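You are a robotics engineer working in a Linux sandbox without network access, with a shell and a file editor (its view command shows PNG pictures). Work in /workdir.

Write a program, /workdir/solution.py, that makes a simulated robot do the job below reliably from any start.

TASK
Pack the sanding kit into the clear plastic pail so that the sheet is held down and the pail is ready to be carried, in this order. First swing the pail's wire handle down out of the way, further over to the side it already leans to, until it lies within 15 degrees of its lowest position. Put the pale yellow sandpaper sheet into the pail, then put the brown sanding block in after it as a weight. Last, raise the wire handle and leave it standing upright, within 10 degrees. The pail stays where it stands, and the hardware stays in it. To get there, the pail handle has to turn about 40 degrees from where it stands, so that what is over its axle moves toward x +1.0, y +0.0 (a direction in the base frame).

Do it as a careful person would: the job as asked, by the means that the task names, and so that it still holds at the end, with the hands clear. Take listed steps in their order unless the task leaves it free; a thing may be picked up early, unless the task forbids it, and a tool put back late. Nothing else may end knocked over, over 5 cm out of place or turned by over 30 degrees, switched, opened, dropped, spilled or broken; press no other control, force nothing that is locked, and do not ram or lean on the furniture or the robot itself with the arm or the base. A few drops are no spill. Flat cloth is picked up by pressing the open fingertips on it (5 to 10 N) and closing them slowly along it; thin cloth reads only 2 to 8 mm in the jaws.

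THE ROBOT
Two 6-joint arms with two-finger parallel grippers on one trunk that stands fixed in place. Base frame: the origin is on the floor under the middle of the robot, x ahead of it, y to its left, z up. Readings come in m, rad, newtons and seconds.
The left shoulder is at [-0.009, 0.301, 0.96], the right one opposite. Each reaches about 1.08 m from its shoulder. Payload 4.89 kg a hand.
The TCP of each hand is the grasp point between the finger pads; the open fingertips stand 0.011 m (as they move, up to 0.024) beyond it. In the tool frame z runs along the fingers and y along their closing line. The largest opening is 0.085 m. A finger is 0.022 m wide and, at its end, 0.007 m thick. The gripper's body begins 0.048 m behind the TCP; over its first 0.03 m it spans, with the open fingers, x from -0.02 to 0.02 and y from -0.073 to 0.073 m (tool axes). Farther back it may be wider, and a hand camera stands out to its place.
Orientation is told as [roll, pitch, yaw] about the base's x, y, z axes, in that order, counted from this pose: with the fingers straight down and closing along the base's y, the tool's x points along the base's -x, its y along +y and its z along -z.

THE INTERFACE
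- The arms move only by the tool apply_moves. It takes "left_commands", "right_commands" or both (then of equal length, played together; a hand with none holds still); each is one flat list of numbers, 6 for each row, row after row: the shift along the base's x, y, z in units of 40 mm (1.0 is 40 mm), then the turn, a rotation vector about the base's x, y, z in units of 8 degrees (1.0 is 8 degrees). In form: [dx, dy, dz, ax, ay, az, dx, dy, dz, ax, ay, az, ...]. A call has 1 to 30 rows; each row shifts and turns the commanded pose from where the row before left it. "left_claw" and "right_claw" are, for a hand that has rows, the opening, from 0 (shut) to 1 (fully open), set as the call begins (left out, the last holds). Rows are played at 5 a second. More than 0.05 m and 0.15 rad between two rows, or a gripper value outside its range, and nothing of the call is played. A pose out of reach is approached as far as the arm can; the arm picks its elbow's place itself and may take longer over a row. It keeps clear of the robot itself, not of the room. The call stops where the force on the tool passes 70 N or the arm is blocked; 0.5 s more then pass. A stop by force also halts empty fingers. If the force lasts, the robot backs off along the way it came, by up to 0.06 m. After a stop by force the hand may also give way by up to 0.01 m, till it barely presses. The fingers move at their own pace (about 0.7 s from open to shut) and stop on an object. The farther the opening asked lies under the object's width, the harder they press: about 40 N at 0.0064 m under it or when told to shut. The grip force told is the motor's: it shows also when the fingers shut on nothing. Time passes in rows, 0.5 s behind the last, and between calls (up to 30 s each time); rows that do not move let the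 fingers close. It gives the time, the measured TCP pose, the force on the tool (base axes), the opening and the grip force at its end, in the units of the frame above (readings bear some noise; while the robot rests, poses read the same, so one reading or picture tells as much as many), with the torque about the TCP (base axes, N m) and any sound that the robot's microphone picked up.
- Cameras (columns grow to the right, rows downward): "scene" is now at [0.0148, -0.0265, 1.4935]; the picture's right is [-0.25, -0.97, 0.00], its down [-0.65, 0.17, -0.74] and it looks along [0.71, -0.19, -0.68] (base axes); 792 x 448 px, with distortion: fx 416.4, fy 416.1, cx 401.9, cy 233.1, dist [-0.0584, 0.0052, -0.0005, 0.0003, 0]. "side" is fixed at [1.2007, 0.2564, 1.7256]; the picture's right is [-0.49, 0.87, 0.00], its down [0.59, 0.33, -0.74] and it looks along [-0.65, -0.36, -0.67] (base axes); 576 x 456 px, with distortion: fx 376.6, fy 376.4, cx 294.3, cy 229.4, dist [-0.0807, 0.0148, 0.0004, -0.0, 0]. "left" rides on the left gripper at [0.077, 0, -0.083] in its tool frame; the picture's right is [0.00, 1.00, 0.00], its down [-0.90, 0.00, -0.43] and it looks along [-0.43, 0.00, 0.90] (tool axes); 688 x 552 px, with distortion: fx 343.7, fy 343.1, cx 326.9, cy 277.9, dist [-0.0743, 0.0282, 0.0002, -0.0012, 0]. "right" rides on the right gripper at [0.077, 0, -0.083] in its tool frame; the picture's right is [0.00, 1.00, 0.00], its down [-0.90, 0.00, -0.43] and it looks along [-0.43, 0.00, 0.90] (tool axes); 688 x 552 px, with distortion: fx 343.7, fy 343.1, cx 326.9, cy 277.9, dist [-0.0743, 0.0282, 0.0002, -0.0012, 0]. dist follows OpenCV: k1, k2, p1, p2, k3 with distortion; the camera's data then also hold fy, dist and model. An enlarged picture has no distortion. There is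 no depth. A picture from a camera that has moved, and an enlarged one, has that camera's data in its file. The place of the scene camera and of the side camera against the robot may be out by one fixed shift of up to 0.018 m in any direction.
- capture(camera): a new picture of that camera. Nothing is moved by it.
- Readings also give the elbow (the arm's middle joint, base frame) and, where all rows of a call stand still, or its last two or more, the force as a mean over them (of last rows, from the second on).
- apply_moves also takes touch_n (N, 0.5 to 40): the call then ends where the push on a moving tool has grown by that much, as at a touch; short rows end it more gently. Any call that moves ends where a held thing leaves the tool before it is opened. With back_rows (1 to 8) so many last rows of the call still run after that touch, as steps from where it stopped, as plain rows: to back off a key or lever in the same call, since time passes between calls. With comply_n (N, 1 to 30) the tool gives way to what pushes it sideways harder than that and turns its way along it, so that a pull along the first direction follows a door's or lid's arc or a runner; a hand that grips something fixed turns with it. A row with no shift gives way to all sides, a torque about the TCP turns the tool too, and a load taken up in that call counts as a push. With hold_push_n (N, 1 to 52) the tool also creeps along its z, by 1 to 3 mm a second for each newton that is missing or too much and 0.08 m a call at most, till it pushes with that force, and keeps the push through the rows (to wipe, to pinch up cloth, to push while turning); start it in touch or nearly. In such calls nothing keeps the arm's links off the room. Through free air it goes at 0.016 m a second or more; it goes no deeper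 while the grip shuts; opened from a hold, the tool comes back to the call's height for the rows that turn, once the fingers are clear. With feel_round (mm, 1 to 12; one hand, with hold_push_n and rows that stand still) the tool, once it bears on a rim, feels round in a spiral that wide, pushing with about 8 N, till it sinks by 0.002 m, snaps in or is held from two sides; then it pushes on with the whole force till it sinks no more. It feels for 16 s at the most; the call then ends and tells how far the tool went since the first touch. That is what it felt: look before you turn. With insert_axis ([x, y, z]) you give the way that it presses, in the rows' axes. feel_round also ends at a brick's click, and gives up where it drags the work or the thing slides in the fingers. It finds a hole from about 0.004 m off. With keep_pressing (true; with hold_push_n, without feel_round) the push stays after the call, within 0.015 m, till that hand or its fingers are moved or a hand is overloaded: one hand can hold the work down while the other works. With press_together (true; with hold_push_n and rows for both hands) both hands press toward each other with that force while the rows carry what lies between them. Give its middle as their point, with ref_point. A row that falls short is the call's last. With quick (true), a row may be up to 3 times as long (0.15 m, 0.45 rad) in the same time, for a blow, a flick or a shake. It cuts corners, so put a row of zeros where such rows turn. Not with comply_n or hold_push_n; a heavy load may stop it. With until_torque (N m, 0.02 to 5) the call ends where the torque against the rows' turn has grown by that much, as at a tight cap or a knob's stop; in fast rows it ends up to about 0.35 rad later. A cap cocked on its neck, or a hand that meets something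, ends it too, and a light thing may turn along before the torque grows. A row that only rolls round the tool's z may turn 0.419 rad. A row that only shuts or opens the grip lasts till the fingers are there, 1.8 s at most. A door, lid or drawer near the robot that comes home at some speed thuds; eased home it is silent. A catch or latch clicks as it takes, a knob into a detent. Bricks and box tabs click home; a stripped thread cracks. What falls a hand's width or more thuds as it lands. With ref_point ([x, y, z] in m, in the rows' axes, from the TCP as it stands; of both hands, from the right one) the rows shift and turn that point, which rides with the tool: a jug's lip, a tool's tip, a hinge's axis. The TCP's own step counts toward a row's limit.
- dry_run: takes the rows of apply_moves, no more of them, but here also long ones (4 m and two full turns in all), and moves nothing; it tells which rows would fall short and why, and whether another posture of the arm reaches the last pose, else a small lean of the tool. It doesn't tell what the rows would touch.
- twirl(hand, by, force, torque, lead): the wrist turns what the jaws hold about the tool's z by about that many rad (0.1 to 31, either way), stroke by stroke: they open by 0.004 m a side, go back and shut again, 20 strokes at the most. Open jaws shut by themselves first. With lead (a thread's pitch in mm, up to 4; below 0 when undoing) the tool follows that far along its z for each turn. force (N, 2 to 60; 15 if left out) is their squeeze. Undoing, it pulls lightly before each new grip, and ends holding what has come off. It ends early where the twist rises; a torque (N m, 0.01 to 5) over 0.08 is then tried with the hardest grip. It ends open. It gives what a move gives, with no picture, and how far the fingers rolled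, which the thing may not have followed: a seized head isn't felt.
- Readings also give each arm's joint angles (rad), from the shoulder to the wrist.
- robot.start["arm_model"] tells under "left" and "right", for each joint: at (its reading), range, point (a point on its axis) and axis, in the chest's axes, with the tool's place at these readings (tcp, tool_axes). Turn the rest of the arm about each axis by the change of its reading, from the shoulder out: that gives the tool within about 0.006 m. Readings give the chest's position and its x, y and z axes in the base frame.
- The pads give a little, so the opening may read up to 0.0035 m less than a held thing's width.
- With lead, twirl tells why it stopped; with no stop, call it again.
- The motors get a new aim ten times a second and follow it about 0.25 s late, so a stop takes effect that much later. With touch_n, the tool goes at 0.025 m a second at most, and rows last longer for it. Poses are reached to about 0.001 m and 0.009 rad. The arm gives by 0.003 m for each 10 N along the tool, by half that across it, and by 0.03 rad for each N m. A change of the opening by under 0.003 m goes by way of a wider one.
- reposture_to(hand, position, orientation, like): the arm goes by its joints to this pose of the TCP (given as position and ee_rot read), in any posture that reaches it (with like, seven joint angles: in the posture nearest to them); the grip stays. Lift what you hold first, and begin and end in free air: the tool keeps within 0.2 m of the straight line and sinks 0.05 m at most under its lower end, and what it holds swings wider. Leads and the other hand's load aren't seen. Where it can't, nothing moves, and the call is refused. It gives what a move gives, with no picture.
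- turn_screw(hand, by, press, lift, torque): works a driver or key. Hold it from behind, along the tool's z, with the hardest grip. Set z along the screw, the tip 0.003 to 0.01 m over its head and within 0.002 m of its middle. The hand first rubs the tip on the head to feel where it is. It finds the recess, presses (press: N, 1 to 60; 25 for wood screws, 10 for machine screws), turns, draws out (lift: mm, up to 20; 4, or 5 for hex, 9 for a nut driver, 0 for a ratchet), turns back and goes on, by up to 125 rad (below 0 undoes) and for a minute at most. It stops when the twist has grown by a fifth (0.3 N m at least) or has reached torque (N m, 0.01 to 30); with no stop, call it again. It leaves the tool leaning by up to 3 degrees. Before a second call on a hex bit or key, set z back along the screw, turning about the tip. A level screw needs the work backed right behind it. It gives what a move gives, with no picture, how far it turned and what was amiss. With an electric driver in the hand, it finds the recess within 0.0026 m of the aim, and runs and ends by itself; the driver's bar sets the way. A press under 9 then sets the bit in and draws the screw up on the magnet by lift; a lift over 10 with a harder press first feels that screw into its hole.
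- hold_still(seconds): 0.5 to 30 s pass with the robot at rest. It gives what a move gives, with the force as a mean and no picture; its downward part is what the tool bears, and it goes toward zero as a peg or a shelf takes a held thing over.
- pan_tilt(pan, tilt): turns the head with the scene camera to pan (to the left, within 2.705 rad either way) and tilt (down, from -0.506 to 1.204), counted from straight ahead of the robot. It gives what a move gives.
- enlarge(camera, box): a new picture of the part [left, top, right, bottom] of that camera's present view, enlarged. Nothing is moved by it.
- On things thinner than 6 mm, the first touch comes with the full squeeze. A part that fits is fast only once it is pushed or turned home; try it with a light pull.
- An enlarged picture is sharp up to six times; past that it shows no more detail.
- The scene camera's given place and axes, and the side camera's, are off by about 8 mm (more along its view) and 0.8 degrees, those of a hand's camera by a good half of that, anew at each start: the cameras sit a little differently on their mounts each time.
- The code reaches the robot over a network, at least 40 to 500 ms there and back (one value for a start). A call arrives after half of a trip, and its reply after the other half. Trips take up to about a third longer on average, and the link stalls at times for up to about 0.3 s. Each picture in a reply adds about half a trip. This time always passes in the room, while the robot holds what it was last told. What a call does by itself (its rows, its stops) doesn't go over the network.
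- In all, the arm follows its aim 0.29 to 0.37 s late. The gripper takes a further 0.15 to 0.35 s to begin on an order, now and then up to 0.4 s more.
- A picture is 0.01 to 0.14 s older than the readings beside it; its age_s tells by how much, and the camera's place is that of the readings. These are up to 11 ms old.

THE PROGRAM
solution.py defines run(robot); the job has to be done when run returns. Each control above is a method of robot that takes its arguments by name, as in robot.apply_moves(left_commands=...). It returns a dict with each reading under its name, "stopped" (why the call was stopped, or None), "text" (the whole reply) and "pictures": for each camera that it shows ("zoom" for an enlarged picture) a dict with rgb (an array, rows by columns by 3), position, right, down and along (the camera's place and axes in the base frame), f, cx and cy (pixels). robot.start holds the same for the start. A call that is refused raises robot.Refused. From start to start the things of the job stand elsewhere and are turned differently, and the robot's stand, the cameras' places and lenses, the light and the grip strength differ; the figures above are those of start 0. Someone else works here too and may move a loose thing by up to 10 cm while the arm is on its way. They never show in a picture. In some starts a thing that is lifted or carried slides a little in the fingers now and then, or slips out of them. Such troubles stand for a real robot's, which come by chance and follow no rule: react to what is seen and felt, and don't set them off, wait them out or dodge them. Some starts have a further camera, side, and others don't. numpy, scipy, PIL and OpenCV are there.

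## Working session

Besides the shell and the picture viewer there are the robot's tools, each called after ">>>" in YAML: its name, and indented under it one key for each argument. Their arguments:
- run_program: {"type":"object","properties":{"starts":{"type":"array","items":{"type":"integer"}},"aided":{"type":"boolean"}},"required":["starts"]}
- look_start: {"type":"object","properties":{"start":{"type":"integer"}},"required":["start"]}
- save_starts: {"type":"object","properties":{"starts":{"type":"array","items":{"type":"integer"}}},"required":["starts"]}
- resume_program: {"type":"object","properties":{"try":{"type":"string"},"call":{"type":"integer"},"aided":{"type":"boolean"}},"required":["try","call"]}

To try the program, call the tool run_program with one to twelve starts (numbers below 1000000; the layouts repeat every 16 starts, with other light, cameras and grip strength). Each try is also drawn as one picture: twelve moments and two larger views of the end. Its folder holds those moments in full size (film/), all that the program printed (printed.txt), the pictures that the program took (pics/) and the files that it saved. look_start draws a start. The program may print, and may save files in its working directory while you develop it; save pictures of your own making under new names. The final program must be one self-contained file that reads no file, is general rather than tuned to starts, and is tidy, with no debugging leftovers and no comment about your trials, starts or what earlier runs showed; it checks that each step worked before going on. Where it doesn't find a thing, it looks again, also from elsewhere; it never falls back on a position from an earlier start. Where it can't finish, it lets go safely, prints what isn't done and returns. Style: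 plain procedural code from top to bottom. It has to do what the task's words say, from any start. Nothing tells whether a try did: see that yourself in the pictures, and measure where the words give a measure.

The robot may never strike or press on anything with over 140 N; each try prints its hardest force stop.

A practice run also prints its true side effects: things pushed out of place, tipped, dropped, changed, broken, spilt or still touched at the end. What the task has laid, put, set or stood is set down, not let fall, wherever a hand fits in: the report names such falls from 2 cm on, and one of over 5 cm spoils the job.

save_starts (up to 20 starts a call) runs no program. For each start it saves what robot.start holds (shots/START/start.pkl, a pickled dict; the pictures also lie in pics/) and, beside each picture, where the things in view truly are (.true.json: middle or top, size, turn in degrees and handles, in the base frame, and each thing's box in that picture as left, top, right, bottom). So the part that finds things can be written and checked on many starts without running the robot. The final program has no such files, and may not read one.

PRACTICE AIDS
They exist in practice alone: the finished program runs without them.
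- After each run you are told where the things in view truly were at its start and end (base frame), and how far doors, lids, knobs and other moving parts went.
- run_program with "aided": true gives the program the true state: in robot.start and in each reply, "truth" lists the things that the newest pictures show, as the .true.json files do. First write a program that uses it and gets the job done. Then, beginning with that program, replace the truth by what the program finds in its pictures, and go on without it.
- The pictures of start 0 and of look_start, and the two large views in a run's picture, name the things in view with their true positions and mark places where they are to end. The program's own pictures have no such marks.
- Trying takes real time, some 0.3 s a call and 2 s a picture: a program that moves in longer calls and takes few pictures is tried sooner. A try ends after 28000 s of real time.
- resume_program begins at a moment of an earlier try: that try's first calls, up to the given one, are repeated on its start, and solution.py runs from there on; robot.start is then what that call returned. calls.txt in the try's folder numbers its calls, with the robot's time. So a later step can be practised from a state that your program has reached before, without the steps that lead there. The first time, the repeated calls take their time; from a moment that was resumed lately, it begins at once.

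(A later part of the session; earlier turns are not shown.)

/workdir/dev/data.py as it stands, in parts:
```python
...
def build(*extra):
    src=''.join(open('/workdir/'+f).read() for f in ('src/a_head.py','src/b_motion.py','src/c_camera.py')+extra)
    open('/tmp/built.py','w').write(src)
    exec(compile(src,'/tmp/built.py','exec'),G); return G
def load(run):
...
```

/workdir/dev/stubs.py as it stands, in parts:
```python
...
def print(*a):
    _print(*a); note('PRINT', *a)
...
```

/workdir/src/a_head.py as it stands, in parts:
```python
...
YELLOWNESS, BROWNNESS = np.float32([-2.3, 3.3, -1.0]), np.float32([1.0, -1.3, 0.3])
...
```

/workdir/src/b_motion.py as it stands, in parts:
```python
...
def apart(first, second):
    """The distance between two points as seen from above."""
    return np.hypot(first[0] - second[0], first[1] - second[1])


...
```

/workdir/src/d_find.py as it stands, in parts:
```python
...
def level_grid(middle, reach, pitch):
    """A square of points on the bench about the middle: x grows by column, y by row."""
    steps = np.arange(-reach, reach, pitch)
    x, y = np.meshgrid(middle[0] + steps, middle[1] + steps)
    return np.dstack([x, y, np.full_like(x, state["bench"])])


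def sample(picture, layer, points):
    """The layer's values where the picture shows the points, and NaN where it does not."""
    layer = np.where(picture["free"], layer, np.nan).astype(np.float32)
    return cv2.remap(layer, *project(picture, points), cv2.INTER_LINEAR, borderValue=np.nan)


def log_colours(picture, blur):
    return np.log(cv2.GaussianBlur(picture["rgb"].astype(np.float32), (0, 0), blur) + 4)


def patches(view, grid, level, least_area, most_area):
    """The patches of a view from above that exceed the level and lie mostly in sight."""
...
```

```bash
cd /workdir; cat src/d_find.py
```

```text
# ---------------------------------------------------------------- finding things in pictures

def level_grid(middle, reach, pitch):
    """A square of points on the bench about the middle: x grows by column, y by row."""
    steps = np.arange(-reach, reach, pitch)
    x, y = np.meshgrid(middle[0] + steps, middle[1] + steps)
    return np.dstack([x, y, np.full_like(x, state["bench"])])


def sample(picture, layer, points):
    """The layer's values where the picture shows the points, and NaN where it does not."""
    layer = np.where(picture["free"], layer, np.nan).astype(np.float32)
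    return cv2.remap(layer, *project(picture, points), cv2.INTER_LINEAR, borderValue=np.nan)


def log_colours(picture, blur):
    return np.log(cv2.GaussianBlur(picture["rgb"].astype(np.float32), (0, 0), blur) + 4)


def patches(view, grid, level, least_area, most_area):
    """The patches of a view from above that exceed the level and lie mostly in sight."""
    pitch = grid[0, 1, 0] - grid[0, 0, 0]
    mask = cv2.morphologyEx((view > level).astype(np.uint8), cv2.MORPH_OPEN, np.ones((5, 5)))
    _, labels, stats, _ = cv2.connectedComponentsWithStats(mask)
    for label, area in enumerate(stats[:, cv2.CC_STAT_AREA] * pitch ** 2):
        if label == 0 or not least_area < area < most_area:
            continue
        inside = labels == label
        away = cv2.distanceTransform((~inside).astype(np.uint8), cv2.DIST_L2, 3) * pitch
        around = view[(away > 0.005) & (away < 0.015)]
        if np.isfinite(around).mean() < 0.5 or inside[[0, -1]].any() or inside[:, [0, -1]].any():
            continue
        centre, sides, yaw = cv2.minAreaRect(grid[inside][:, :2].astype(np.float32))
        yield dict(centre=at_height(centre, 0), yaw=yaw + 90 * (sides[0] < sides[1]), length=max(sides),
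                   width=min(sides), fill=area / np.prod(sides), own=view[inside], around=around[np.isfinite(around)])


def see_sheet(picture, middle, reach):
    """The even, pale yellow patches of about the sheet's size, flat or creased, each with a score."""
    grid = level_grid(middle, reach, 0.002)
    view = sample(picture, log_colours(picture, 2.0) @ YELLOWNESS, grid)
    if np.isfinite(view).sum() < 1000:
        return
    for level in np.nanmedian(view) + np.arange(0.0, 0.11, 0.006):
        for patch in patches(view, grid, level, 0.0035, 0.02):
            tint = np.median(patch["own"])
            contrast = tint - np.percentile(patch["around"], 75)
            cut_at_edge = abs(level - (tint + np.median(patch["around"])) / 2) < 0.008
            sized = 0.095 < patch["length"] < 0.18 and patch["width"] < 0.14
            if cut_at_edge and sized and contrast > 0.025 and patch["own"].std() < 0.025 and patch["fill"] > 0.6:
                yield dict(patch, score=patch["fill"] * min(contrast / 0.04, 1))


def see_block(picture, middle, reach):
    """The brown patches that fit the block's foot, whichever face it lies on, each with a score."""
    grid = level_grid(middle, reach, 0.002)
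    brown = log_colours(picture, 1.0) @ BROWNNESS
    foot = sample(picture, brown, grid)
    if np.isfinite(foot).sum() < 1000:
        return
    bench = np.nanmedian(foot)
    for length, width, tall in (BLOCK, (BLOCK[0], BLOCK[2], BLOCK[1]), (BLOCK[1], BLOCK[2], BLOCK[0])):
        column = np.minimum(foot, sample(picture, brown, grid + tall * UP)) - bench
        for patch in patches(column, grid, 0.065, 0.5 * length * width, 1.7 * length * width):
            score = patch["fill"] - (abs(patch["length"] - length) + abs(patch["width"] - width)) / 0.08
            if 0.095 < np.median(patch["own"]) < 0.185 and score > 0.4:
                yield dict(patch, size=(length, width, tall), score=score)


def best_of(found):
    return max(found, key=lambda thing: thing["score"], default=None)


def agreed_on(see, pictures):
    """The thing that the most pictures, two at least, show at the same place on the bench."""
    sightings = [list(see(picture, state["middle"], 0.55)) for picture in pictures]
    agreed = []
    for thing in itertools.chain(*sightings):
        others = [best_of(other for other in found if apart(other["centre"], thing["centre"]) < 0.02)
                  for found in sightings]
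        scores = [other["score"] for other in others if other]
        if len(scores) >= 2:
            agreed.append(dict(thing, score=sum(scores) + 3 * thing["score"]))
    return best_of(agreed)


def line_field(picture, grid):
    """How clearly a line runs through each grid point, with twice the angle of its normal as the phase."""
    view = sample(picture, log_colours(picture, 0.6)[..., 2], grid)
    slope = np.nan_to_num(cv2.Sobel(view, -1, 1, 0) + 1j * cv2.Sobel(view, -1, 0, 1))
    return slope ** 2 / (np.abs(slope) ** 2 + 0.1)


def rim_template(axle, half, pitch):
    """The line field of the rim's four straight sides, with the pail's axle in this direction."""
    template = np.zeros((2 * half + 1, 2 * half + 1, 2), np.float32)
    for normal, (out, side) in zip(axle + np.arange(0, 360, 90), [RIM, RIM[::-1]] * 2):
        ends = [out * heading(normal) + sign * (side - 0.035) * heading(normal + 90) for sign in (-1, 1)]
        first, last = (np.round(16 * (end[:2] / pitch + half)).astype(int).tolist() for end in ends)
        line = cv2.line(np.zeros(template.shape[:2], np.uint8), first, last, 255, 1, cv2.LINE_AA, shift=4)
        template += line[..., None] / line.sum() / 4 * heading(2 * normal)[:2]
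    return template


def see_pail(pictures, middle, reach, axle=0.0):
    """The pail's middle and axle direction that fit its rim in the pictures best, with a score."""
    pail = dict(centre=middle, axle=axle)
    for reach, pitch, turns in ((reach, 0.003, np.arange(-90, 90, 3)), (0.008, 0.001, np.arange(-2.5, 2.6, 0.5))):
        half = int(0.17 / pitch)
        grid = level_grid(pail["centre"], reach + 0.17, pitch) + RIM_HEIGHT * UP
        field = sum(line_field(picture, grid) for picture in pictures) / len(pictures)
        field = cv2.GaussianBlur(np.dstack([field.real, field.imag]).astype(np.float32), (0, 0), 0.002 / pitch)
        fits = []
        for turned in pail["axle"] + turns:
            scores = cv2.matchTemplate(field, rim_template(turned, half, pitch), cv2.TM_CCORR)
            _, score, _, (column, row) = cv2.minMaxLoc(scores)
            fits.append(dict(centre=at_height(grid[row + half, column + half], 0), axle=turned, score=score))
        pail = best_of(fits)
    return pail


def sleeve_at(pail, angle):
    """The middle of the handle's sleeve at this angle; it leans to the right of the axle's direction."""
    out, up = heading(90 - angle)[:2]
    return at_height(pail["centre"], AXLE_HEIGHT) + HANDLE_RADIUS * (out * heading(pail["axle"] - 90) + up * UP)


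def sleeve_scores(picture, pail, angles):
    """For each angle, how well the picture shows a white bar there that ends where the sleeve would."""
    middles = np.array([sleeve_at(pail, angle) for angle in angles])
    axle = heading(pail["axle"])
    along = np.r_[np.linspace(-0.4, 0.4, 12), -0.62, 0.62][:, None] * SLEEVE_LENGTH * axle
    across = np.cross(axle, middles - picture["position"])
    across *= SLEEVE_WIDTH / np.linalg.norm(across, axis=1, keepdims=True)
    blue = log_colours(picture, 1.0)[..., 2]
    lines = [sample(picture, blue, (middles + offset * across)[:, None] + along) for offset in (-0.8, -0.2, 0.2, 0.8)]
    ridge = np.nan_to_num(np.clip(np.minimum(lines[1] - lines[0], lines[2] - lines[3]), -0.1, 0.4))
    return ridge[:, :-2].mean(1) - 0.5 * np.maximum(ridge[:, -2:], 0).mean(1)


def see_handle(pictures, pail):
    """The handle's angle that all the pictures agree on, or None."""
    angles = np.arange(-HANDLE_LOWEST - 4, HANDLE_LOWEST + 4.1, 0.5)
    scores = np.array([sleeve_scores(picture, pail, angles) for picture in pictures])
    best = np.argmax(scores.mean(0) + scores.min(0))
    nearby = scores[:, np.abs(angles - angles[best]) <= 3]
    return float(np.clip(angles[best], -HANDLE_LOWEST, HANDLE_LOWEST)) if nearby.max(1).min() > 0.06 else None
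```

```bash
cd /workdir; cat src/e_task.py; cat dev/stubs.py; cat dev/data.py; cat dev/looks.py
```

```text
# ---------------------------------------------------------------- looking around

def look_around(robot, shift=(0.0, 0.0)):
    """Pictures of the bench from four places with each hand; the shift is forward and outward."""
    pictures = {hand: [] for hand in SIDE}
    for x, y, pitch, yaw in ((0.45, 0.20, -15, 0), (0.56, 0.28, 18, 0), (0.55, 0.32, -5, -60), (0.56, 0.16, 15, 60)):
        rows = {}
        for hand, side in SIDE.items():
            place = state["chest"] + [x + shift[0], side * (y + shift[1]), 0.385]
            rows[hand] = rows_through([pose_of(hand), reaching(hand, np.r_[place, 0, pitch, side * yaw])], 0.04)
        stopped = play(robot, rows, FULL_OPENING)
        if stopped:
            raise Trouble("looking around was stopped: %s" % stopped)
        for hand in SIDE:
            pictures[hand].append(look(robot, hand))
    return pictures


def survey(robot):
    """Look around, find how the hands' cameras sit and how high the bench is, and give the pictures."""
    pictures = {hand: [look(robot, hand)] for hand in SIDE}
    for shift in LOOKOUT_SHIFTS:
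        for hand, new in look_around(robot, shift).items():
            pictures[hand] += new
        mounts, points = zip(*[calibrate(pictures[hand]) for hand in SIDE])
        state["bench"] = bench_height(np.concatenate(points))
        if state["bench"] is not None and min(map(len, points)) > 60:
            state["mount"] = dict(zip(SIDE, mounts))
            return [remounted(picture, state["mount"][hand]) for hand in SIDE for picture in pictures[hand]]
    raise Trouble("the bench was not made out")


def search(robot, name, find, pictures):
    """What the finder makes of these pictures or, failing that, of new ones from other places."""
    thing = find(pictures) if pictures else None
    for shift in LOOKOUT_SHIFTS:
        if thing is None:
            for hand in SIDE:
                park(robot, hand)
            thing = find(sum(look_around(robot, shift).values(), []))
    if thing is None:
        raise Trouble("the %s was not found" % name)
    return thing


def find_pail(pictures):
    pail = see_pail(pictures, state["middle"], 0.45)
    return pail if pail["score"] > 0.18 else None


def take_hand(robot, hand):
    """Give this hand the room to work by drawing the other one aside."""
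    park(robot, "left" if hand == "right" else "right")
    return hand


# ---------------------------------------------------------------- the pail and its handle

def in_pail_axes(pail, points):
    return (points - pail["centre"]) @ np.c_[heading(pail["axle"]), heading(pail["axle"] - 90), UP]


def in_pail(pail, point):
    return bool(np.all(np.abs(in_pail_axes(pail, point)[:2]) < FLOOR))


def clearance(pail, pose):
    """The room between a hand that comes down to this pose and the pail, with its handle down."""
    local = in_pail_axes(pail, pose[:3] + HAND_OUTLINE @ tool_axes(pose).T)
    local = local[local[:, 2] < RIM_HEIGHT + 0.015]
    if in_pail(pail, pose[:3]):
        return np.min(FLOOR + (RIM - FLOOR) * local[:, 2:] / RIM_HEIGHT - np.abs(local[:, :2]), initial=1.0)
    beyond = np.c_[np.abs(local[:, 0]) - RIM[0] - 0.008, -local[:, 1] - RIM[1], local[:, 1] - HANDLE_RADIUS - 0.006]
    return np.min(beyond.max(1), initial=1.0)


def axle_yaw(hand, pail):
    """The yaw at which the hand lies along the pail's axle, its camera toward the other arm."""
    wanted = arm_bearing(hand, pail["centre"]) + 105 * SIDE[hand]
    return wanted + wrap(pail["axle"] - wanted, 180)


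def over_handle(hand, pail, aside):
    yaw = axle_yaw(hand, pail)
    point = at_height(pail["centre"], OVER_HANDLE) + 0.03 * heading(yaw) + aside * heading(pail["axle"] - 90)
    return reaching(hand, np.r_[point, 0, 15, yaw])


def inspect_pail(robot, hand, pail):
    """Measure the pail's place and its handle's angle from two places over it; give the pictures."""
    for places in ((0.05, -0.07), (-0.03, 0.09), (0.02, -0.1)):
        pictures = []
        for aside in sorted(places, key=lambda aside: apart(over_handle(hand, pail, aside), pose_of(hand))):
            move(robot, hand, over_handle(hand, pail, aside), opening=FULL_OPENING)
            pictures.append(look(robot, hand))
        seen = see_pail(pictures, pail["centre"], 0.13, pail["axle"])
        if seen["score"] > 0.3:
            pail.update(seen, angle=see_handle(pictures, seen))
            if pail["angle"] is not None:
                return pictures
    raise Trouble("the pail's handle was not made out")


def handle_arc(hand, pail, goal):
    """The poses in which the hand holds the sleeve and turns with it about the axle, up to the goal."""
    yaw = axle_yaw(hand, pail)
    roll_out = np.cos(np.radians(yaw - pail["axle"]))
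    for slant in sorted(range(0, 76, 5), key=lambda slant: abs(slant - 50)):
        arc = [backed_off(np.r_[sleeve_at(pail, angle), roll_out * (angle - slant), 0, yaw], 0.009)
               for angle in np.linspace(pail["angle"], goal, int(abs(goal - pail["angle"]) / 4) + 2)]
        if all(in_reach(hand, pose) and in_reach(hand, backed_off(pose, 0.04)) for pose in arc):
            return arc
    raise Trouble("the handle's arc is out of reach")


def turn_handle(robot, hand, pail, pictures, goal):
    """Take the sleeve lightly, turn it to the goal and draw the fingers off it."""
    move(robot, hand, backed_off(handle_arc(hand, pail, goal)[0], 0.04), opening=0.03)
    angle = see_handle(pictures + [look(robot, hand)], pail)
    if angle is not None and abs(angle - pail["angle"]) < 8:
        pail["angle"] = angle
        arc = handle_arc(hand, pail, goal)
        move(robot, hand, arc[0], step=0.01, within=0.002)
        if set_opening(robot, hand, SLEEVE_WIDTH - 0.0035) > SLEEVE_WIDTH - 0.002:
            play(robot, {hand: rows_through([pose_of(hand)] + arc[1:], 0.04)})
        set_opening(robot, hand, 0.03)
    move(robot, hand, backed_off(pose_of(hand), 0.045), step=0.015)


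def swing_handle(robot, pail, goal, slack):
    """Bring the handle to the goal, which counts toward the side that it first leaned to."""
    hand = take_hand(robot, min(SIDE, key=lambda hand: apart(state["shoulder"][hand], pail["centre"])))
    for _ in range(ATTEMPTS):
        first_look = "angle" not in pail
        pictures = inspect_pail(robot, hand, pail)
        if first_look and pail["angle"] < 0:
            pail.update(axle=pail["axle"] + 180, angle=-pail["angle"])
        if abs(pail["angle"] - goal) <= slack:
            return
        turn_handle(robot, hand, pail, pictures, goal)
    raise Trouble("the handle does not stay at %.0f degrees" % goal)


# ---------------------------------------------------------------- picking up

def best_grip(hand, pail, point, yaws, rolls, like):
    """The least leaning pose at the point that the arm reaches with the hand clear of the pail."""
    options = []
    for (yaw, penalty), roll, pitch in itertools.product(yaws, rolls, range(-50, 51, 2)):
        pose = np.r_[point, roll, pitch, wrist_yaw(hand, point, yaw)]
        options.append((penalty + abs(pitch) + 2 * abs(roll) + 0.08 * abs(pose[5] - like), pose))
    for _, pose in sorted(options, key=lambda option: option[0]):
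        reached = in_reach(hand, pose) and in_reach(hand, backed_off(pose, 0.016) + np.r_[0.015 * UP, 0, 0, 0])
        if reached and min(clearance(pail, backed_off(pose, back)) for back in (0.0, 0.06, 0.12, 0.18)) > 0.006:
            return pose
    raise Trouble("the %s hand has no room to grip" % hand)


def sheet_grip(hand, pail, sheet, like):
    yaws = [(sheet["yaw"] + 90 * quarter, 15 * (quarter % 2)) for quarter in range(4)]
    return best_grip(hand, pail, sheet["centre"], yaws, [0], like)


def block_grip(hand, pail, block, like):
    yaws = [(block["yaw"] + 180 * half, 0) for half in range(2)]
    return best_grip(hand, pail, at_height(block["centre"], block["size"][2] - 0.007), yaws, range(-20, 21, 5), like)


def close_in(robot, hand, pail, thing, see, grip_for, near, opening):
    """Come down to the thing, looking as the hand goes, till a close look finds it where the hand aims."""
    aim, back = grip_for(hand, pail, thing, axle_yaw(hand, pail)), 0.32
    for _ in range(8):
        move(robot, hand, reaching(hand, aim, back), opening=opening)
        seen = best_of(see(look(robot, hand), thing["centre"], 0.24))
        if back > near and seen is None:
            break
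        grip = grip_for(hand, pail, seen, aim[5]) if seen else None
        change = apart(grip, aim) + 0.001 * abs(grip[5] - aim[5]) if seen else np.inf
        if back == near and change < 0.008:
            return seen, grip
        if back == near and change > 0.025:
            back = 0.32
        else:
            thing, aim, back = seen, grip, near if change < 0.025 else back
    raise Trouble("it is not where it was")


def holds(hand):
    """Whether the hand still has what it took."""
    held = state["held"].get(hand)
    return held is not None and held["least"] < opening_of(hand) < held["most"]


def pick_sheet(robot, hand, pail, sheet, attempt):
    """Press the parted fingertips on the sheet's middle and close them slowly along it."""
    span = min(0.048 + 0.008 * attempt, 0.07, sheet["width"] - 0.01)
    _, grip = close_in(robot, hand, pail, sheet, see_sheet, sheet_grip, 0.055, span)
    grip = backed_off(grip, 0.016)
    move(robot, hand, grip + np.r_[0.015 * UP, 0, 0, 0], step=0.015)
    feel(robot, hand, grip - np.r_[0.008 * UP, 0, 0, 0], 4)
    for opening in np.r_[np.arange(span - 0.012, 0.006, -0.012), 0]:
        set_opening(robot, hand, opening, hold_push_n=7)
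    set_opening(robot, hand, 0)
    state["held"][hand] = dict(grip=grip, least=0.0007, most=0.009, release=0.055, lowest=0.042, touch=3)
    if opening_of(hand) > 0.009:
        raise Trouble("the fingers closed on something thicker than the sheet")


def pick_block(robot, hand, pail, block, attempt):
    """Take the block across its width, about its middle."""
    block, grip = close_in(robot, hand, pail, block, see_block, block_grip, 0.04, FULL_OPENING)
    length, width, tall = block["size"]
    grip[:3] += (0, 0, 0.22, -0.22)[attempt % 4] * length * heading(block["yaw"])
    move(robot, hand, reaching(hand, grip, 0.04), within=0.002)
    feel(robot, hand, grip, 5)
    if pose_of(hand)[2] > grip[2] + 0.012:
        raise Trouble("the fingers met something on the way down")
    set_opening(robot, hand, width - 0.012)
    state["held"][hand] = dict(grip=grip, least=width - 0.008, most=width + 0.012, release=width + 0.014,
                               lowest=tall - 0.008, touch=5)


# ---------------------------------------------------------------- putting in

def shaft(hand, pail, spot, heights):
    """Poses over the spot, as near as the pail's walls allow; over the rim, the camera looks down."""
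    yaw = axle_yaw(hand, pail)
    axes = np.c_[heading(yaw), heading(yaw + 90)]
    point = pail["centre"] + axes @ np.clip((spot - pail["centre"]) @ axes, [0.018, -0.008], [0.028, 0.008])
    return [reaching(hand, np.r_[at_height(point, height), 0, np.interp(height, [0.22, OVER_RIM], [0, 15]), yaw])
            for height in heights]


def carry(robot, hand, *poses, step):
    """Move with a load, and make sure that it comes along."""
    move(robot, hand, *poses, step=step, within=0.004)
    if not holds(hand):
        raise Trouble("it is not in the fingers")


def put_in(robot, hand, pail, spot):
    """Carry the load over the rim, set it down on the spot, and give two pictures of the inside."""
    held = state["held"][hand]
    carry(robot, hand, reaching(hand, held["grip"], 0.055), step=0.02)
    here = pose_of(hand)
    way = [reaching(hand, held["grip"], 0.32)]
    if apart(here, pail["centre"]) > 0.29:
        beside = at_height(pail["centre"], OVER_RIM - 0.03) + 0.29 * heading(bearing(here[:3] - pail["centre"]))
        way = [reaching(hand, np.r_[beside, 0, 0, (here[5] + axle_yaw(hand, pail)) / 2])]
    carry(robot, hand, *way, *shaft(hand, pail, spot, [OVER_RIM]), step=0.035)
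    for _ in range(2):
        seen = see_pail([look(robot, hand)], pail["centre"], 0.13, pail["axle"])
        if seen["score"] < 0.25:
            raise Trouble("the pail is not in sight")
        if apart(seen["centre"], pail["centre"]) < 0.008 and abs(seen["axle"] - pail["axle"]) < 4:
            break
        spot = spot + seen["centre"] - pail["centre"]
        pail.update(seen)
        carry(robot, hand, *shaft(hand, pail, spot, [OVER_RIM]), step=0.035)
    carry(robot, hand, *shaft(hand, pail, spot, [0.28, 0.22, held["lowest"] + 0.07]), step=0.025)
    feel(robot, hand, *shaft(hand, pail, spot, [held["lowest"]]), held["touch"])
    if pose_of(hand)[2] > state["bench"] + held["lowest"] + 0.055:
        raise Trouble("it met something on the way down")
    set_opening(robot, hand, held["release"])
    del state["held"][hand]
    pictures = []
    for heights in ([0.1, 0.22, 0.26], [OVER_RIM]):
        move(robot, hand, *shaft(hand, pail, spot, heights), step=0.025)
        pictures.append(look(robot, hand))
    return pictures


def let_go(robot, hand):
    """Put back what the hand still holds, part its fingers and lift it clear."""
    if holds(hand):
        grip = state["held"][hand]["grip"]
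        if apart(pose_of(hand), grip) > 0.06:
            move(robot, hand, reaching(hand, pose_at_height(pose_of(hand), OVER_RIM)), reaching(hand, grip, 0.32))
        move(robot, hand, reaching(hand, grip, 0.05), step=0.025)
        feel(robot, hand, grip, 4)
    state["held"].pop(hand, None)
    set_opening(robot, hand, min(opening_of(hand) + 0.014, FULL_OPENING))
    pose = pose_of(hand)
    if pose[2] < state["bench"] + 0.3:
        rise = (state["bench"] + 0.33 - pose[2]) / max(-tool_axes(pose)[2, 2], 0.7)
        move(robot, hand, reaching(hand, pose, rise), step=0.025)


def pack(robot, pail, name, see, pick, pictures, sheet=None):
    """Get the thing into the pail, onto the sheet if one is given; give its place as last seen."""
    spot = sheet["centre"] if sheet else pail["centre"]
    for attempt in range(ATTEMPTS + 1):
        thing = search(robot, name, lambda pictures: agreed_on(see, pictures), pictures)
        if in_pail(pail, thing["centre"]) and (sheet is None or apart(thing["centre"], spot) < 0.045):
            return thing
        if attempt == ATTEMPTS:
            raise Trouble("the %s could not be put in place" % name)
        on_left = wrap(bearing(thing["centre"] - state["chest"]) - bearing(pail["centre"] - state["chest"])) > 0
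        hand = take_hand(robot, "left" if on_left else "right")
        try:
            pick(robot, hand, pail, thing, attempt)
            pictures = put_in(robot, hand, pail, spot)
        except Trouble as trouble:
            print("Trying the %s again: %s" % (name, trouble))
            let_go(robot, hand)
            pictures = []


# ---------------------------------------------------------------- the job

def run(robot):
    chest = np.array(robot.start["chest position"], float)
    state.update(reading=robot.start, chest=chest, middle=chest + [0.68, 0, 0], bench=None, held={},
                 shoulder={hand: chest + robot.start["arm_model"][hand]["point"][0] for hand in SIDE},
                 mount={hand: np.zeros(6) for hand in SIDE})
    to_do = ["swing the handle down", "put the sheet in", "put the block on it", "raise the handle"]
    try:
        pictures = survey(robot)
        pail = search(robot, "pail", find_pail, pictures)
        swing_handle(robot, pail, HANDLE_LOWEST - 2, 8)
        to_do.pop(0)
        sheet = pack(robot, pail, "sheet", see_sheet, pick_sheet, pictures)
        to_do.pop(0)
        pack(robot, pail, "block", see_block, pick_block, pictures, sheet)
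        to_do.pop(0)
        swing_handle(robot, pail, 0, 5)
        to_do.pop(0)
    except Trouble as trouble:
        print("Stopping: %s." % trouble)
    for hand in SIDE if state["bench"] is not None else ():
        try:
            if to_do:
                let_go(robot, hand)
            park(robot, hand)
        except Trouble as trouble:
            print("The %s hand is not drawn clear: %s." % (hand, trouble))
    print("Not done: %s." % "; ".join(to_do) if to_do else "The kit is packed and the handle stands upright.")

import pickle, sys, time
TRUE = {}
LOG = []
class Spy:
    def __init__(self, robot):
        self.r = robot; self.start = robot.start; self.Refused = robot.Refused; self.log = open('log.txt', 'w'); self.n = 0
        self.learn(robot.start)
    def learn(self, reply):
        for t in reply.get('truth') or []:
            TRUE[t['name']] = t
    def __getattr__(self, name):
        def call(**kw):
            reply = getattr(self.r, name)(**kw)
            self.n += 1
            self.learn(reply)
            if name == 'apply_moves':
                h = 'left' if 'left_commands' in kw else 'right'
                f = sys._getframe(2)
                stop = reply['stopped'] or ''
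                note('%3d t%.1f %s %s<%s n%d %s p%s r%s F%s o%.4f g%.0f %s %s' % (self.n, reply['time'], h[0], f.f_code.co_name, f.f_back.f_code.co_name, len(kw[h + '_commands']) // 6, {k[-6:]: round(v, 2) for k, v in kw.items() if 'commands' not in k} or '', reply[h + '_position'],
                      np.round(np.degrees(reply[h + '_ee_rot']), 1).tolist(), reply[h + '_wrist_force'], reply[h + '_opening'], reply[h + '_gripper_force'], 'TOUCH' if 'changed by as much' in stop else stop, {k: v for k, v in reply.items() if 'sound' in k} or ''))
                if stop and 'changed by as much' not in stop: note(reply['text'][:900])
            return reply
        return call
def note(*a):
    with open('log.txt', 'a') as fh:
        fh.write(' '.join(map(str, a)) + '\n')
_print = print
def print(*a):
    _print(*a); note('PRINT', *a)
_look = look
def look(robot, hand):
    pic = _look(robot, hand)
    f = sys._getframe(1)
    tag = f.f_code.co_name + '<' + f.f_back.f_code.co_name
    n = len(LOG); LOG.append(tag)
    note('    look', n, hand, tag, {k[:9]: (t['centre'], t.get('now', t.get('yaw'))) for k, t in TRUE.items() if k[:4] in ('pail', 'sand', 'clea')})
    with open('look_%02d.pkl' % n, 'wb') as fh:
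        pickle.dump(dict(pic=pic, tag=tag, hand=hand, truth=dict(TRUE), pose=pose_of(hand), opening=opening_of(hand), bench=state.get('bench'), mount=state['mount'][hand]), fh)
    return pic
def _spied(name, show):
    inner = globals()[name]
    def outer(*a, **k):
        r = inner(*a, **k)
        if name in ('see_sheet', 'see_block'):
            r = list(r)
            if a[2] > 0.3: return r
        note('      ' + name, show(r))
        return r
    globals()[name] = outer
def _thing(t):
    return t and {k: np.round(v, 3).tolist() for k, v in t.items() if k not in ('own', 'around')}
_spied('see_sheet', lambda r: _thing(best_of(r)))
_spied('see_block', lambda r: _thing(best_of(r)))
_spied('agreed_on', _thing)
_spied('see_pail', _thing)
_spied('see_handle', str)
_spied('calibrate', lambda r: (np.round(r[0], 4).tolist(), len(r[1])))
_spied('bench_height', str)
_run = run
def run(robot):
    _run(Spy(robot))
import sys,glob,pickle,numpy as np,cv2,os
G={}
def build(*extra):
    src=''.join(open('/workdir/'+f).read() for f in ('src/a_head.py','src/b_motion.py','src/c_camera.py')+extra)
    open('/tmp/built.py','w').write(src)
    exec(compile(src,'/tmp/built.py','exec'),G); return G
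def load(run):
    L=[pickle.load(open(f,'rb')) for f in sorted(glob.glob(f'/workdir/runs/{run}/look_*.pkl'))]
    mount={}
    for d in L:
        if np.any(d['mount']): mount[d['hand']]=d['mount']; bench=d['bench']
    for d in L:
        if not np.any(d['mount']): d['pic']=G['remounted'](d['pic'],mount[d['hand']])
        d['bench']=bench
    G['state']['bench']=bench
    return L
RUNS=['008_start1','008_start3']+['009_start%d'%i for i in (0,2,4,5,8,10)]
def tile(ims,cols,out='/workdir/m.png'):
    ims=[np.dstack([i]*3) if i.ndim==2 else i for i in ims]
    H=max(i.shape[0] for i in ims); W=max(i.shape[1] for i in ims)
    m=np.zeros((H*((len(ims)+cols-1)//cols),W*cols,3),np.uint8)
    for k,i in enumerate(ims): m[H*(k//cols):H*(k//cols)+i.shape[0],W*(k%cols):W*(k%cols)+i.shape[1]]=np.clip(i,0,255)
    cv2.imwrite(out,m[...,::-1])
import sys,pickle,numpy as np
from PIL import Image, ImageDraw
# usage: looks.py cols W run:n,n,n ...
cols=int(sys.argv[1]); W=int(sys.argv[2]); H=int(W*.8); ims=[]
for a in sys.argv[3:]:
    run,ns=a.split(':')
    for n in ns.split(','):
        d=pickle.load(open(f'runs/{run}/look_{int(n):02d}.pkl','rb')); p=d['pic']; rgb=p['rgb'].copy()
        import cv2
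        e=cv2.morphologyEx(p['free'],cv2.MORPH_GRADIENT,np.ones((2,2)))>0; rgb[e]=(0,160,255)
        im=Image.fromarray(rgb).resize((W,H),Image.LANCZOS); ImageDraw.Draw(im).text((3,3),f"{run} {n} {d['tag']}",fill=(0,255,0)); ims.append(im)
m=Image.new('RGB',(W*cols,H*((len(ims)+cols-1)//cols)))
for k,im in enumerate(ims): m.paste(im,(W*(k%cols),H*(k//cols)))
m.save('m.png')
```

```bash
cd /workdir; python dev/looks.py 3 560 010_start7:22,23,24,25,26,27; grep -n "look 2[0-9]\|see_\|PRINT" runs/010_start7/log.txt | sed -n 25,70p | cut -c1-260
```

```text
96:      see_sheet {'centre': [0.941, 0.013, 0.901], 'yaw': 117.121, 'length': 0.163, 'width': 0.087, 'fill': 0.823, 'score': 0.823}
99:      see_sheet None
102:      see_sheet {'centre': [0.944, 0.013, 0.901], 'yaw': 115.346, 'length': 0.164, 'width': 0.087, 'fill': 0.821, 'score': 0.821}
105:      see_sheet None
106:PRINT Trying the sheet again: it is not where it was
126:      see_sheet {'centre': [0.943, 0.013, 0.901], 'yaw': 116.565, 'length': 0.164, 'width': 0.088, 'fill': 0.812, 'score': 0.812}
129:      see_sheet None
132:      see_sheet {'centre': [0.944, 0.014, 0.901], 'yaw': 114.444, 'length': 0.163, 'width': 0.086, 'fill': 0.83, 'score': 0.83}
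135:      see_sheet None
138:      see_sheet {'centre': [0.942, 0.012, 0.901], 'yaw': 116.565, 'length': 0.165, 'width': 0.087, 'fill': 0.812, 'score': 0.812}
141:      see_sheet None
144:      see_sheet {'centre': [0.943, 0.012, 0.901], 'yaw': 116.565, 'length': 0.165, 'width': 0.086, 'fill': 0.822, 'score': 0.822}
147:      see_sheet None
148:PRINT Trying the sheet again: it is not where it was
168:      see_sheet {'centre': [0.943, 0.012, 0.901], 'yaw': 116.565, 'length': 0.165, 'width': 0.086, 'fill': 0.822, 'score': 0.822}
171:      see_sheet None
174:      see_sheet {'centre': [0.943, 0.013, 0.901], 'yaw': 115.463, 'length': 0.163, 'width': 0.087, 'fill': 0.816, 'score': 0.816}
177:      see_sheet None
180:      see_sheet {'centre': [0.944, 0.015, 0.901], 'yaw': 114.444, 'length': 0.163, 'width': 0.09, 'fill': 0.795, 'score': 0.795}
183:      see_sheet None
186:      see_sheet {'centre': [0.942, 0.012, 0.901], 'yaw': 117.553, 'length': 0.165, 'width': 0.087, 'fill': 0.811, 'score': 0.811}
189:      see_sheet None
190:PRINT Trying the sheet again: it is not where it was
210:      see_sheet {'centre': [0.945, 0.014, 0.901], 'yaw': 115.346, 'length': 0.163, 'width': 0.088, 'fill': 0.812, 'score': 0.812}
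213:      see_sheet None
216:      see_sheet {'centre': [0.943, 0.012, 0.901], 'yaw': 116.565, 'length': 0.165, 'width': 0.087, 'fill': 0.821, 'score': 0.821}
219:      see_sheet None
222:      see_sheet {'centre': [0.942, 0.013, 0.901], 'yaw': 116.565, 'length': 0.163, 'width': 0.088, 'fill': 0.812, 'score': 0.812}
225:      see_sheet None
228:      see_sheet {'centre': [0.943, 0.014, 0.901], 'yaw': 116.565, 'length': 0.161, 'width': 0.084, 'fill': 0.838, 'score': 0.838}
231:      see_sheet None
232:PRINT Trying the sheet again: it is not where it was
252:      see_sheet {'centre': [0.944, 0.013, 0.901], 'yaw': 114.444, 'length': 0.167, 'width': 0.085, 'fill': 0.819, 'score': 0.819}
255:      see_sheet {'centre': [0.915, 0.041, 0.901], 'yaw': 96.52, 'length': 0.097, 'width': 0.072, 'fill': 0.601, 'score': 0.409}
258:      see_sheet {'centre': [0.942, 0.013, 0.901], 'yaw': 116.565, 'length': 0.164, 'width': 0.086, 'fill': 0.827, 'score': 0.827}
261:      see_sheet None
264:      see_sheet {'centre': [0.943, 0.013, 0.901], 'yaw': 116.565, 'length': 0.165, 'width': 0.088, 'fill': 0.806, 'score': 0.806}
267:      see_sheet None
270:      see_sheet {'centre': [0.944, 0.013, 0.901], 'yaw': 115.463, 'length': 0.164, 'width': 0.087, 'fill': 0.814, 'score': 0.814}
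273:      see_sheet None
274:PRINT Trying the sheet again: it is not where it was
291:PRINT Stopping: the sheet could not be put in place.
296:PRINT Not done: put the sheet in; put the block on it; raise the handle.
```

View /workdir/m.png

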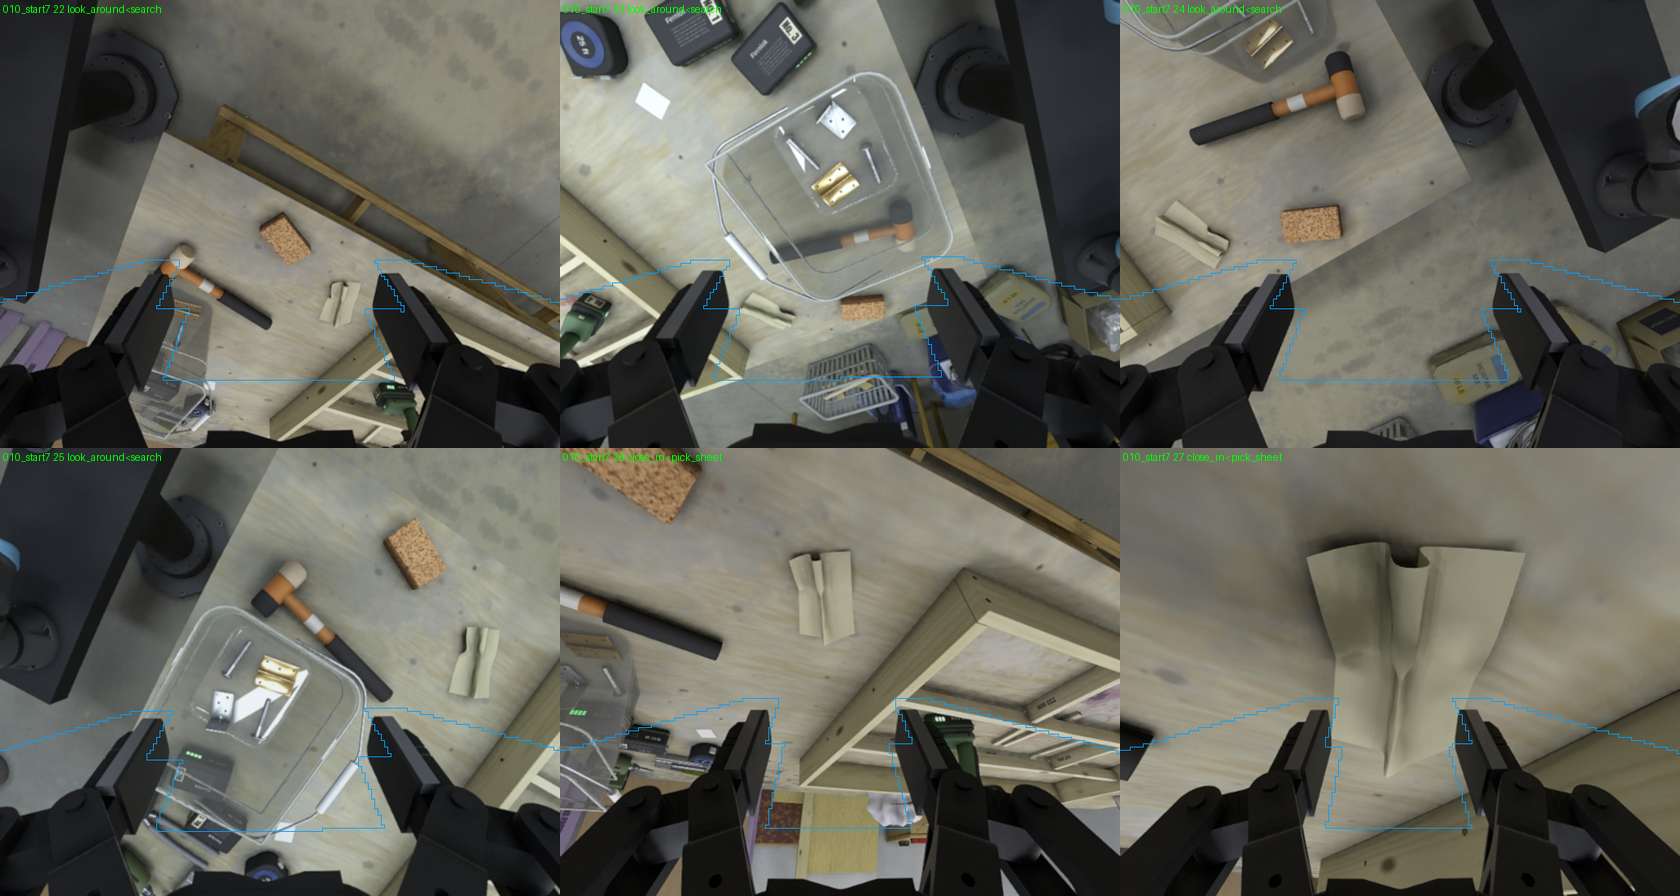

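```bash
cd /workdir; cat > dev/t7.py <<'E'
import sys; sys.path.insert(0,'dev')
from data import *
G=build('src/d_find.py'); globals().update(G)
L=load('010_start7')
for n in (26,27,29,31):
    pic=L[n]['pic']; mid=np.array([.943,.013,.9])
    grid=level_grid(mid,.24,.002); view=sample(pic,log_colours(pic,2.0)@YELLOWNESS,grid)
    print(n,L[n]['pose'].round(3))
    for level in np.nanmedian(view)+np.arange(0,.11,.006):
        for p in patches(view,grid,level,.0035,.025):
            tint=np.median(p['own'])
            if apart(p['centre'],mid)<.04: print('  lvl %.3f'%level,p['centre'].round(3),'L %.3f W %.3f fill %.2f con %.3f cut %.3f std %.3f'%(p['length'],p['width'],p['fill'],tint-np.percentile(p['around'],75),level-(tint+np.median(p['around']))/2,p['own'].std()))
E
python dev/t7.py; grep -n "" runs/010_start7/log.txt | sed -n 48,75p | cut -c1-230
```

```text
26 [ 0.558  0.28   1.344 -0.63  17.876 -0.115]
27 [ 0.559 -0.28   1.344  0.172 17.991 -0.   ]
29 [ 0.55  -0.32   1.345 -0.115 -5.214 59.874]
  lvl 0.134 [0.948 0.013 0.901] L 0.189 W 0.124 fill 0.65 con 0.049 cut -0.017 std 0.024
  lvl 0.140 [0.947 0.033 0.901] L 0.158 W 0.105 fill 0.80 con 0.051 cut -0.013 std 0.021
  lvl 0.146 [0.943 0.032 0.901] L 0.154 W 0.097 fill 0.84 con 0.051 cut -0.008 std 0.019
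  lvl 0.152 [0.942 0.032 0.901] L 0.150 W 0.092 fill 0.85 con 0.049 cut -0.004 std 0.018
  lvl 0.158 [0.942 0.031 0.901] L 0.147 W 0.088 fill 0.85 con 0.047 cut 0.000 std 0.017
  lvl 0.164 [0.943 0.032 0.901] L 0.144 W 0.086 fill 0.83 con 0.044 cut 0.004 std 0.016
  lvl 0.170 [0.943 0.031 0.901] L 0.141 W 0.080 fill 0.83 con 0.039 cut 0.007 std 0.015
  lvl 0.176 [0.942 0.031 0.901] L 0.139 W 0.074 fill 0.79 con 0.030 cut 0.007 std 0.014
  lvl 0.182 [0.94  0.03  0.901] L 0.138 W 0.066 fill 0.66 con 0.023 cut 0.003 std 0.013
  lvl 0.188 [0.941 0.03  0.901] L 0.136 W 0.049 fill 0.65 con 0.022 cut -0.001 std 0.012
31 [  0.56   -0.159   1.346   0.286  15.126 -59.759]
  lvl 0.139 [0.941 0.024 0.901] L 0.158 W 0.105 fill 0.79 con 0.053 cut -0.016 std 0.022
  lvl 0.145 [0.944 0.025 0.901] L 0.151 W 0.098 fill 0.84 con 0.053 cut -0.011 std 0.020
  lvl 0.151 [0.947 0.027 0.901] L 0.149 W 0.094 fill 0.84 con 0.053 cut -0.005 std 0.018
  lvl 0.157 [0.947 0.026 0.901] L 0.146 W 0.091 fill 0.84 con 0.052 cut 0.000 std 0.017
  lvl 0.163 [0.946 0.026 0.901] L 0.145 W 0.086 fill 0.86 con 0.052 cut 0.005 std 0.016
  lvl 0.169 [0.946 0.026 0.901] L 0.144 W 0.083 fill 0.86 con 0.049 cut 0.010 std 0.016
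  lvl 0.175 [0.945 0.026 0.901] L 0.143 W 0.079 fill 0.85 con 0.045 cut 0.014 std 0.015
  lvl 0.181 [0.944 0.026 0.901] L 0.142 W 0.075 fill 0.80 con 0.035 cut 0.016 std 0.015
  lvl 0.187 [0.944 0.025 0.901] L 0.140 W 0.052 fill 0.63 con 0.016 cut -0.003 std 0.016
48: 36 t62.2 l move<pick_sheet n2  p[0.935, 0.026, 0.9301] r[0.2, 20.2, 118.1] F[0.4, 0.5, -0.8] o0.0485 g0  
49: 37 t63.6 l feel<pick_sheet n6 {'ouch_n': 4} p[0.9347, 0.026, 0.9246] r[0.2, 20.2, 118.0] F[0.0, -0.5, 1.1] o0.0485 g0 TOUCH 
50: 38 t65.3 l set_opening<pick_sheet n2 {'push_n': 7, 't_claw': 0.42} p[0.9358, 0.0253, 0.9259] r[0.0, 20.1, 118.1] F[0.6, -0.7, 8.0] o0.0360 g1  
51: 39 t67.0 l set_opening<pick_sheet n2 {'push_n': 7, 't_claw': 0.28} p[0.936, 0.025, 0.9269] r[0.1, 20.0, 118.0] F[-1.0, 0.5, 8.1] o0.0239 g1  
52: 40 t69.0 l set_opening<pick_sheet n2 {'push_n': 7, 't_claw': 0.14} p[0.9361, 0.0251, 0.9272] r[0.0, 20.0, 118.4] F[-1.4, -0.4, 7.5] o0.0118 g2  
53: 41 t74.9 l set_opening<pick_sheet n2 {'push_n': 7, 't_claw': 0.0} p[0.9358, 0.0254, 0.927] r[0.0, 20.0, 118.3] F[0.0, 0.1, 8.0] o0.0030 g7  
54: 42 t76.0 l set_opening<pick_sheet n2 {'t_claw': 0.0} p[0.9358, 0.0254, 0.927] r[0.0, 20.0, 118.3] F[-0.6, 1.0, 7.5] o0.0030 g7  
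55: 43 t78.8 l move<carry n3  p[0.926, 0.0419, 0.9606] r[0.0, 19.9, 117.8] F[-0.7, -0.6, -0.9] o0.0015 g41  
56: 44 t79.8 l move<carry n1  p[0.9266, 0.0429, 0.9679] r[0.0, 19.9, 118.3] F[-0.9, -0.2, 0.3] o0.0015 g41  
57: 45 t84.2 l move<carry n17  p[0.5728, -0.2271, 1.2504] r[-5.1, 21.2, 87.3] F[0.1, 0.1, 0.1] o0.0015 g40  
58:    look 17 left put_in<pack {'pail hand': ([0.696, -0.251, 1.122], 80.0), 'sandpaper': ([0.577, -0.237, 1.224], None), 'clear pai': ([0.572, -0.246, 1.012], 88.0), 'sanding b': ([0.71, 0.127, 0.915], -24.0)}
59:      see_pail {'centre': [0.586, -0.265, 0.901], 'axle': 177.0, 'score': 0.473}
60: 47 t87.2 l move<carry n19  p[0.5763, -0.2315, 1.2476] r[-10.1, 15.7, 70.7] F[0.1, -1.1, -0.2] o0.0015 g41  
61:PRINT Trying the sheet again: the left hand did not arrive: it fell short
62: 48 t90.5 l move<let_go n13  p[0.8641, 0.1308, 1.2107] r[-2.6, 23.5, 118.0] F[0.2, 0.5, 0.5] o0.0015 g41  
63: 49 t93.4 l move<let_go n11  p[0.9273, 0.0398, 0.9605] r[-0.1, 20.1, 118.4] F[0.5, 0.2, 0.9] o0.0015 g41  
64: 50 t96.4 l feel<let_go n12 {'ouch_n': 4} p[0.9344, 0.0293, 0.9273] r[-0.1, 20.0, 117.8] F[0.3, -0.5, 1.6] o0.0015 g41 TOUCH 
65: 51 t97.9 l set_opening<let_go n2 {'t_claw': 0.18} p[0.9333, 0.03, 0.9272] r[-0.1, 20.0, 117.8] F[0.4, -1.3, 1.8] o0.0156 g0  
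66: 52 t101.2 l move<let_go n13  p[0.858, 0.1367, 1.2219] r[-2.9, 23.8, 117.9] F[0.8, 0.1, -1.2] o0.0156 g0  
67: 53 t106.8 l move<park n24  p[0.4888, 0.5685, 1.321] r[-0.2, -0.4, -0.1] F[0.4, 0.4, 0.0] o0.0156 g0  
68: 54 t109.5 l look_around<search n10 {'t_claw': 1.0} p[0.4509, 0.2006, 1.346] r[0.4, -14.8, 0.3] F[0.7, 0.4, 0.1] o0.0854 g0  
69:    look 18 left look_around<search {'pail hand': ([0.696, -0.251, 1.122], 80.0), 'sandpaper': ([0.939, 0.025, 0.909], None), 'clear pai': ([0.572, -0.246, 1.012], 88.0), 'sanding b': ([0.71, 0.127, 0.915], -24.0)}
70:    look 19 right look_around<search {'pail hand': ([0.696, -0.251, 1.122], 80.0), 'sandpaper': ([0.939, 0.025, 0.909], None), 'clear pai': ([0.572, -0.246, 1.012], 88.0), 'sanding b': ([0.71, 0.127, 0.915], -24.0)}
71: 57 t112.5 l look_around<search n5 {'t_claw': 1.0} p[0.5576, 0.2799, 1.3444] r[-0.6, 17.9, -0.1] F[0.7, -0.4, -0.2] o0.0854 g0  
72:    look 20 left look_around<search {'pail hand': ([0.696, -0.251, 1.122], 80.0), 'sandpaper': ([0.939, 0.025, 0.909], None), 'clear pai': ([0.572, -0.246, 1.012], 88.0), 'sanding b': ([0.71, 0.127, 0.915], -24.0)}
73:    look 21 right look_around<search {'pail hand': ([0.696, -0.251, 1.122], 80.0), 'sandpaper': ([0.939, 0.025, 0.909], None), 'clear pai': ([0.572, -0.246, 1.012], 88.0), 'sanding b': ([0.71, 0.127, 0.915], -24.0)}
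74: 60 t116.7 l look_around<search n11 {'t_claw': 1.0} p[0.5518, 0.3206, 1.3436] r[0.5, -4.5, -60.2] F[-0.3, 0.2, 0.7] o0.0854 g0  
75:    look 22 left look_around<search {'pail hand': ([0.696, -0.251, 1.122], 80.0), 'sandpaper': ([0.939, 0.025, 0.909], None), 'clear pai': ([0.572, -0.246, 1.012], 88.0), 'sanding b': ([0.71, 0.127, 0.915], -24.0)}
```

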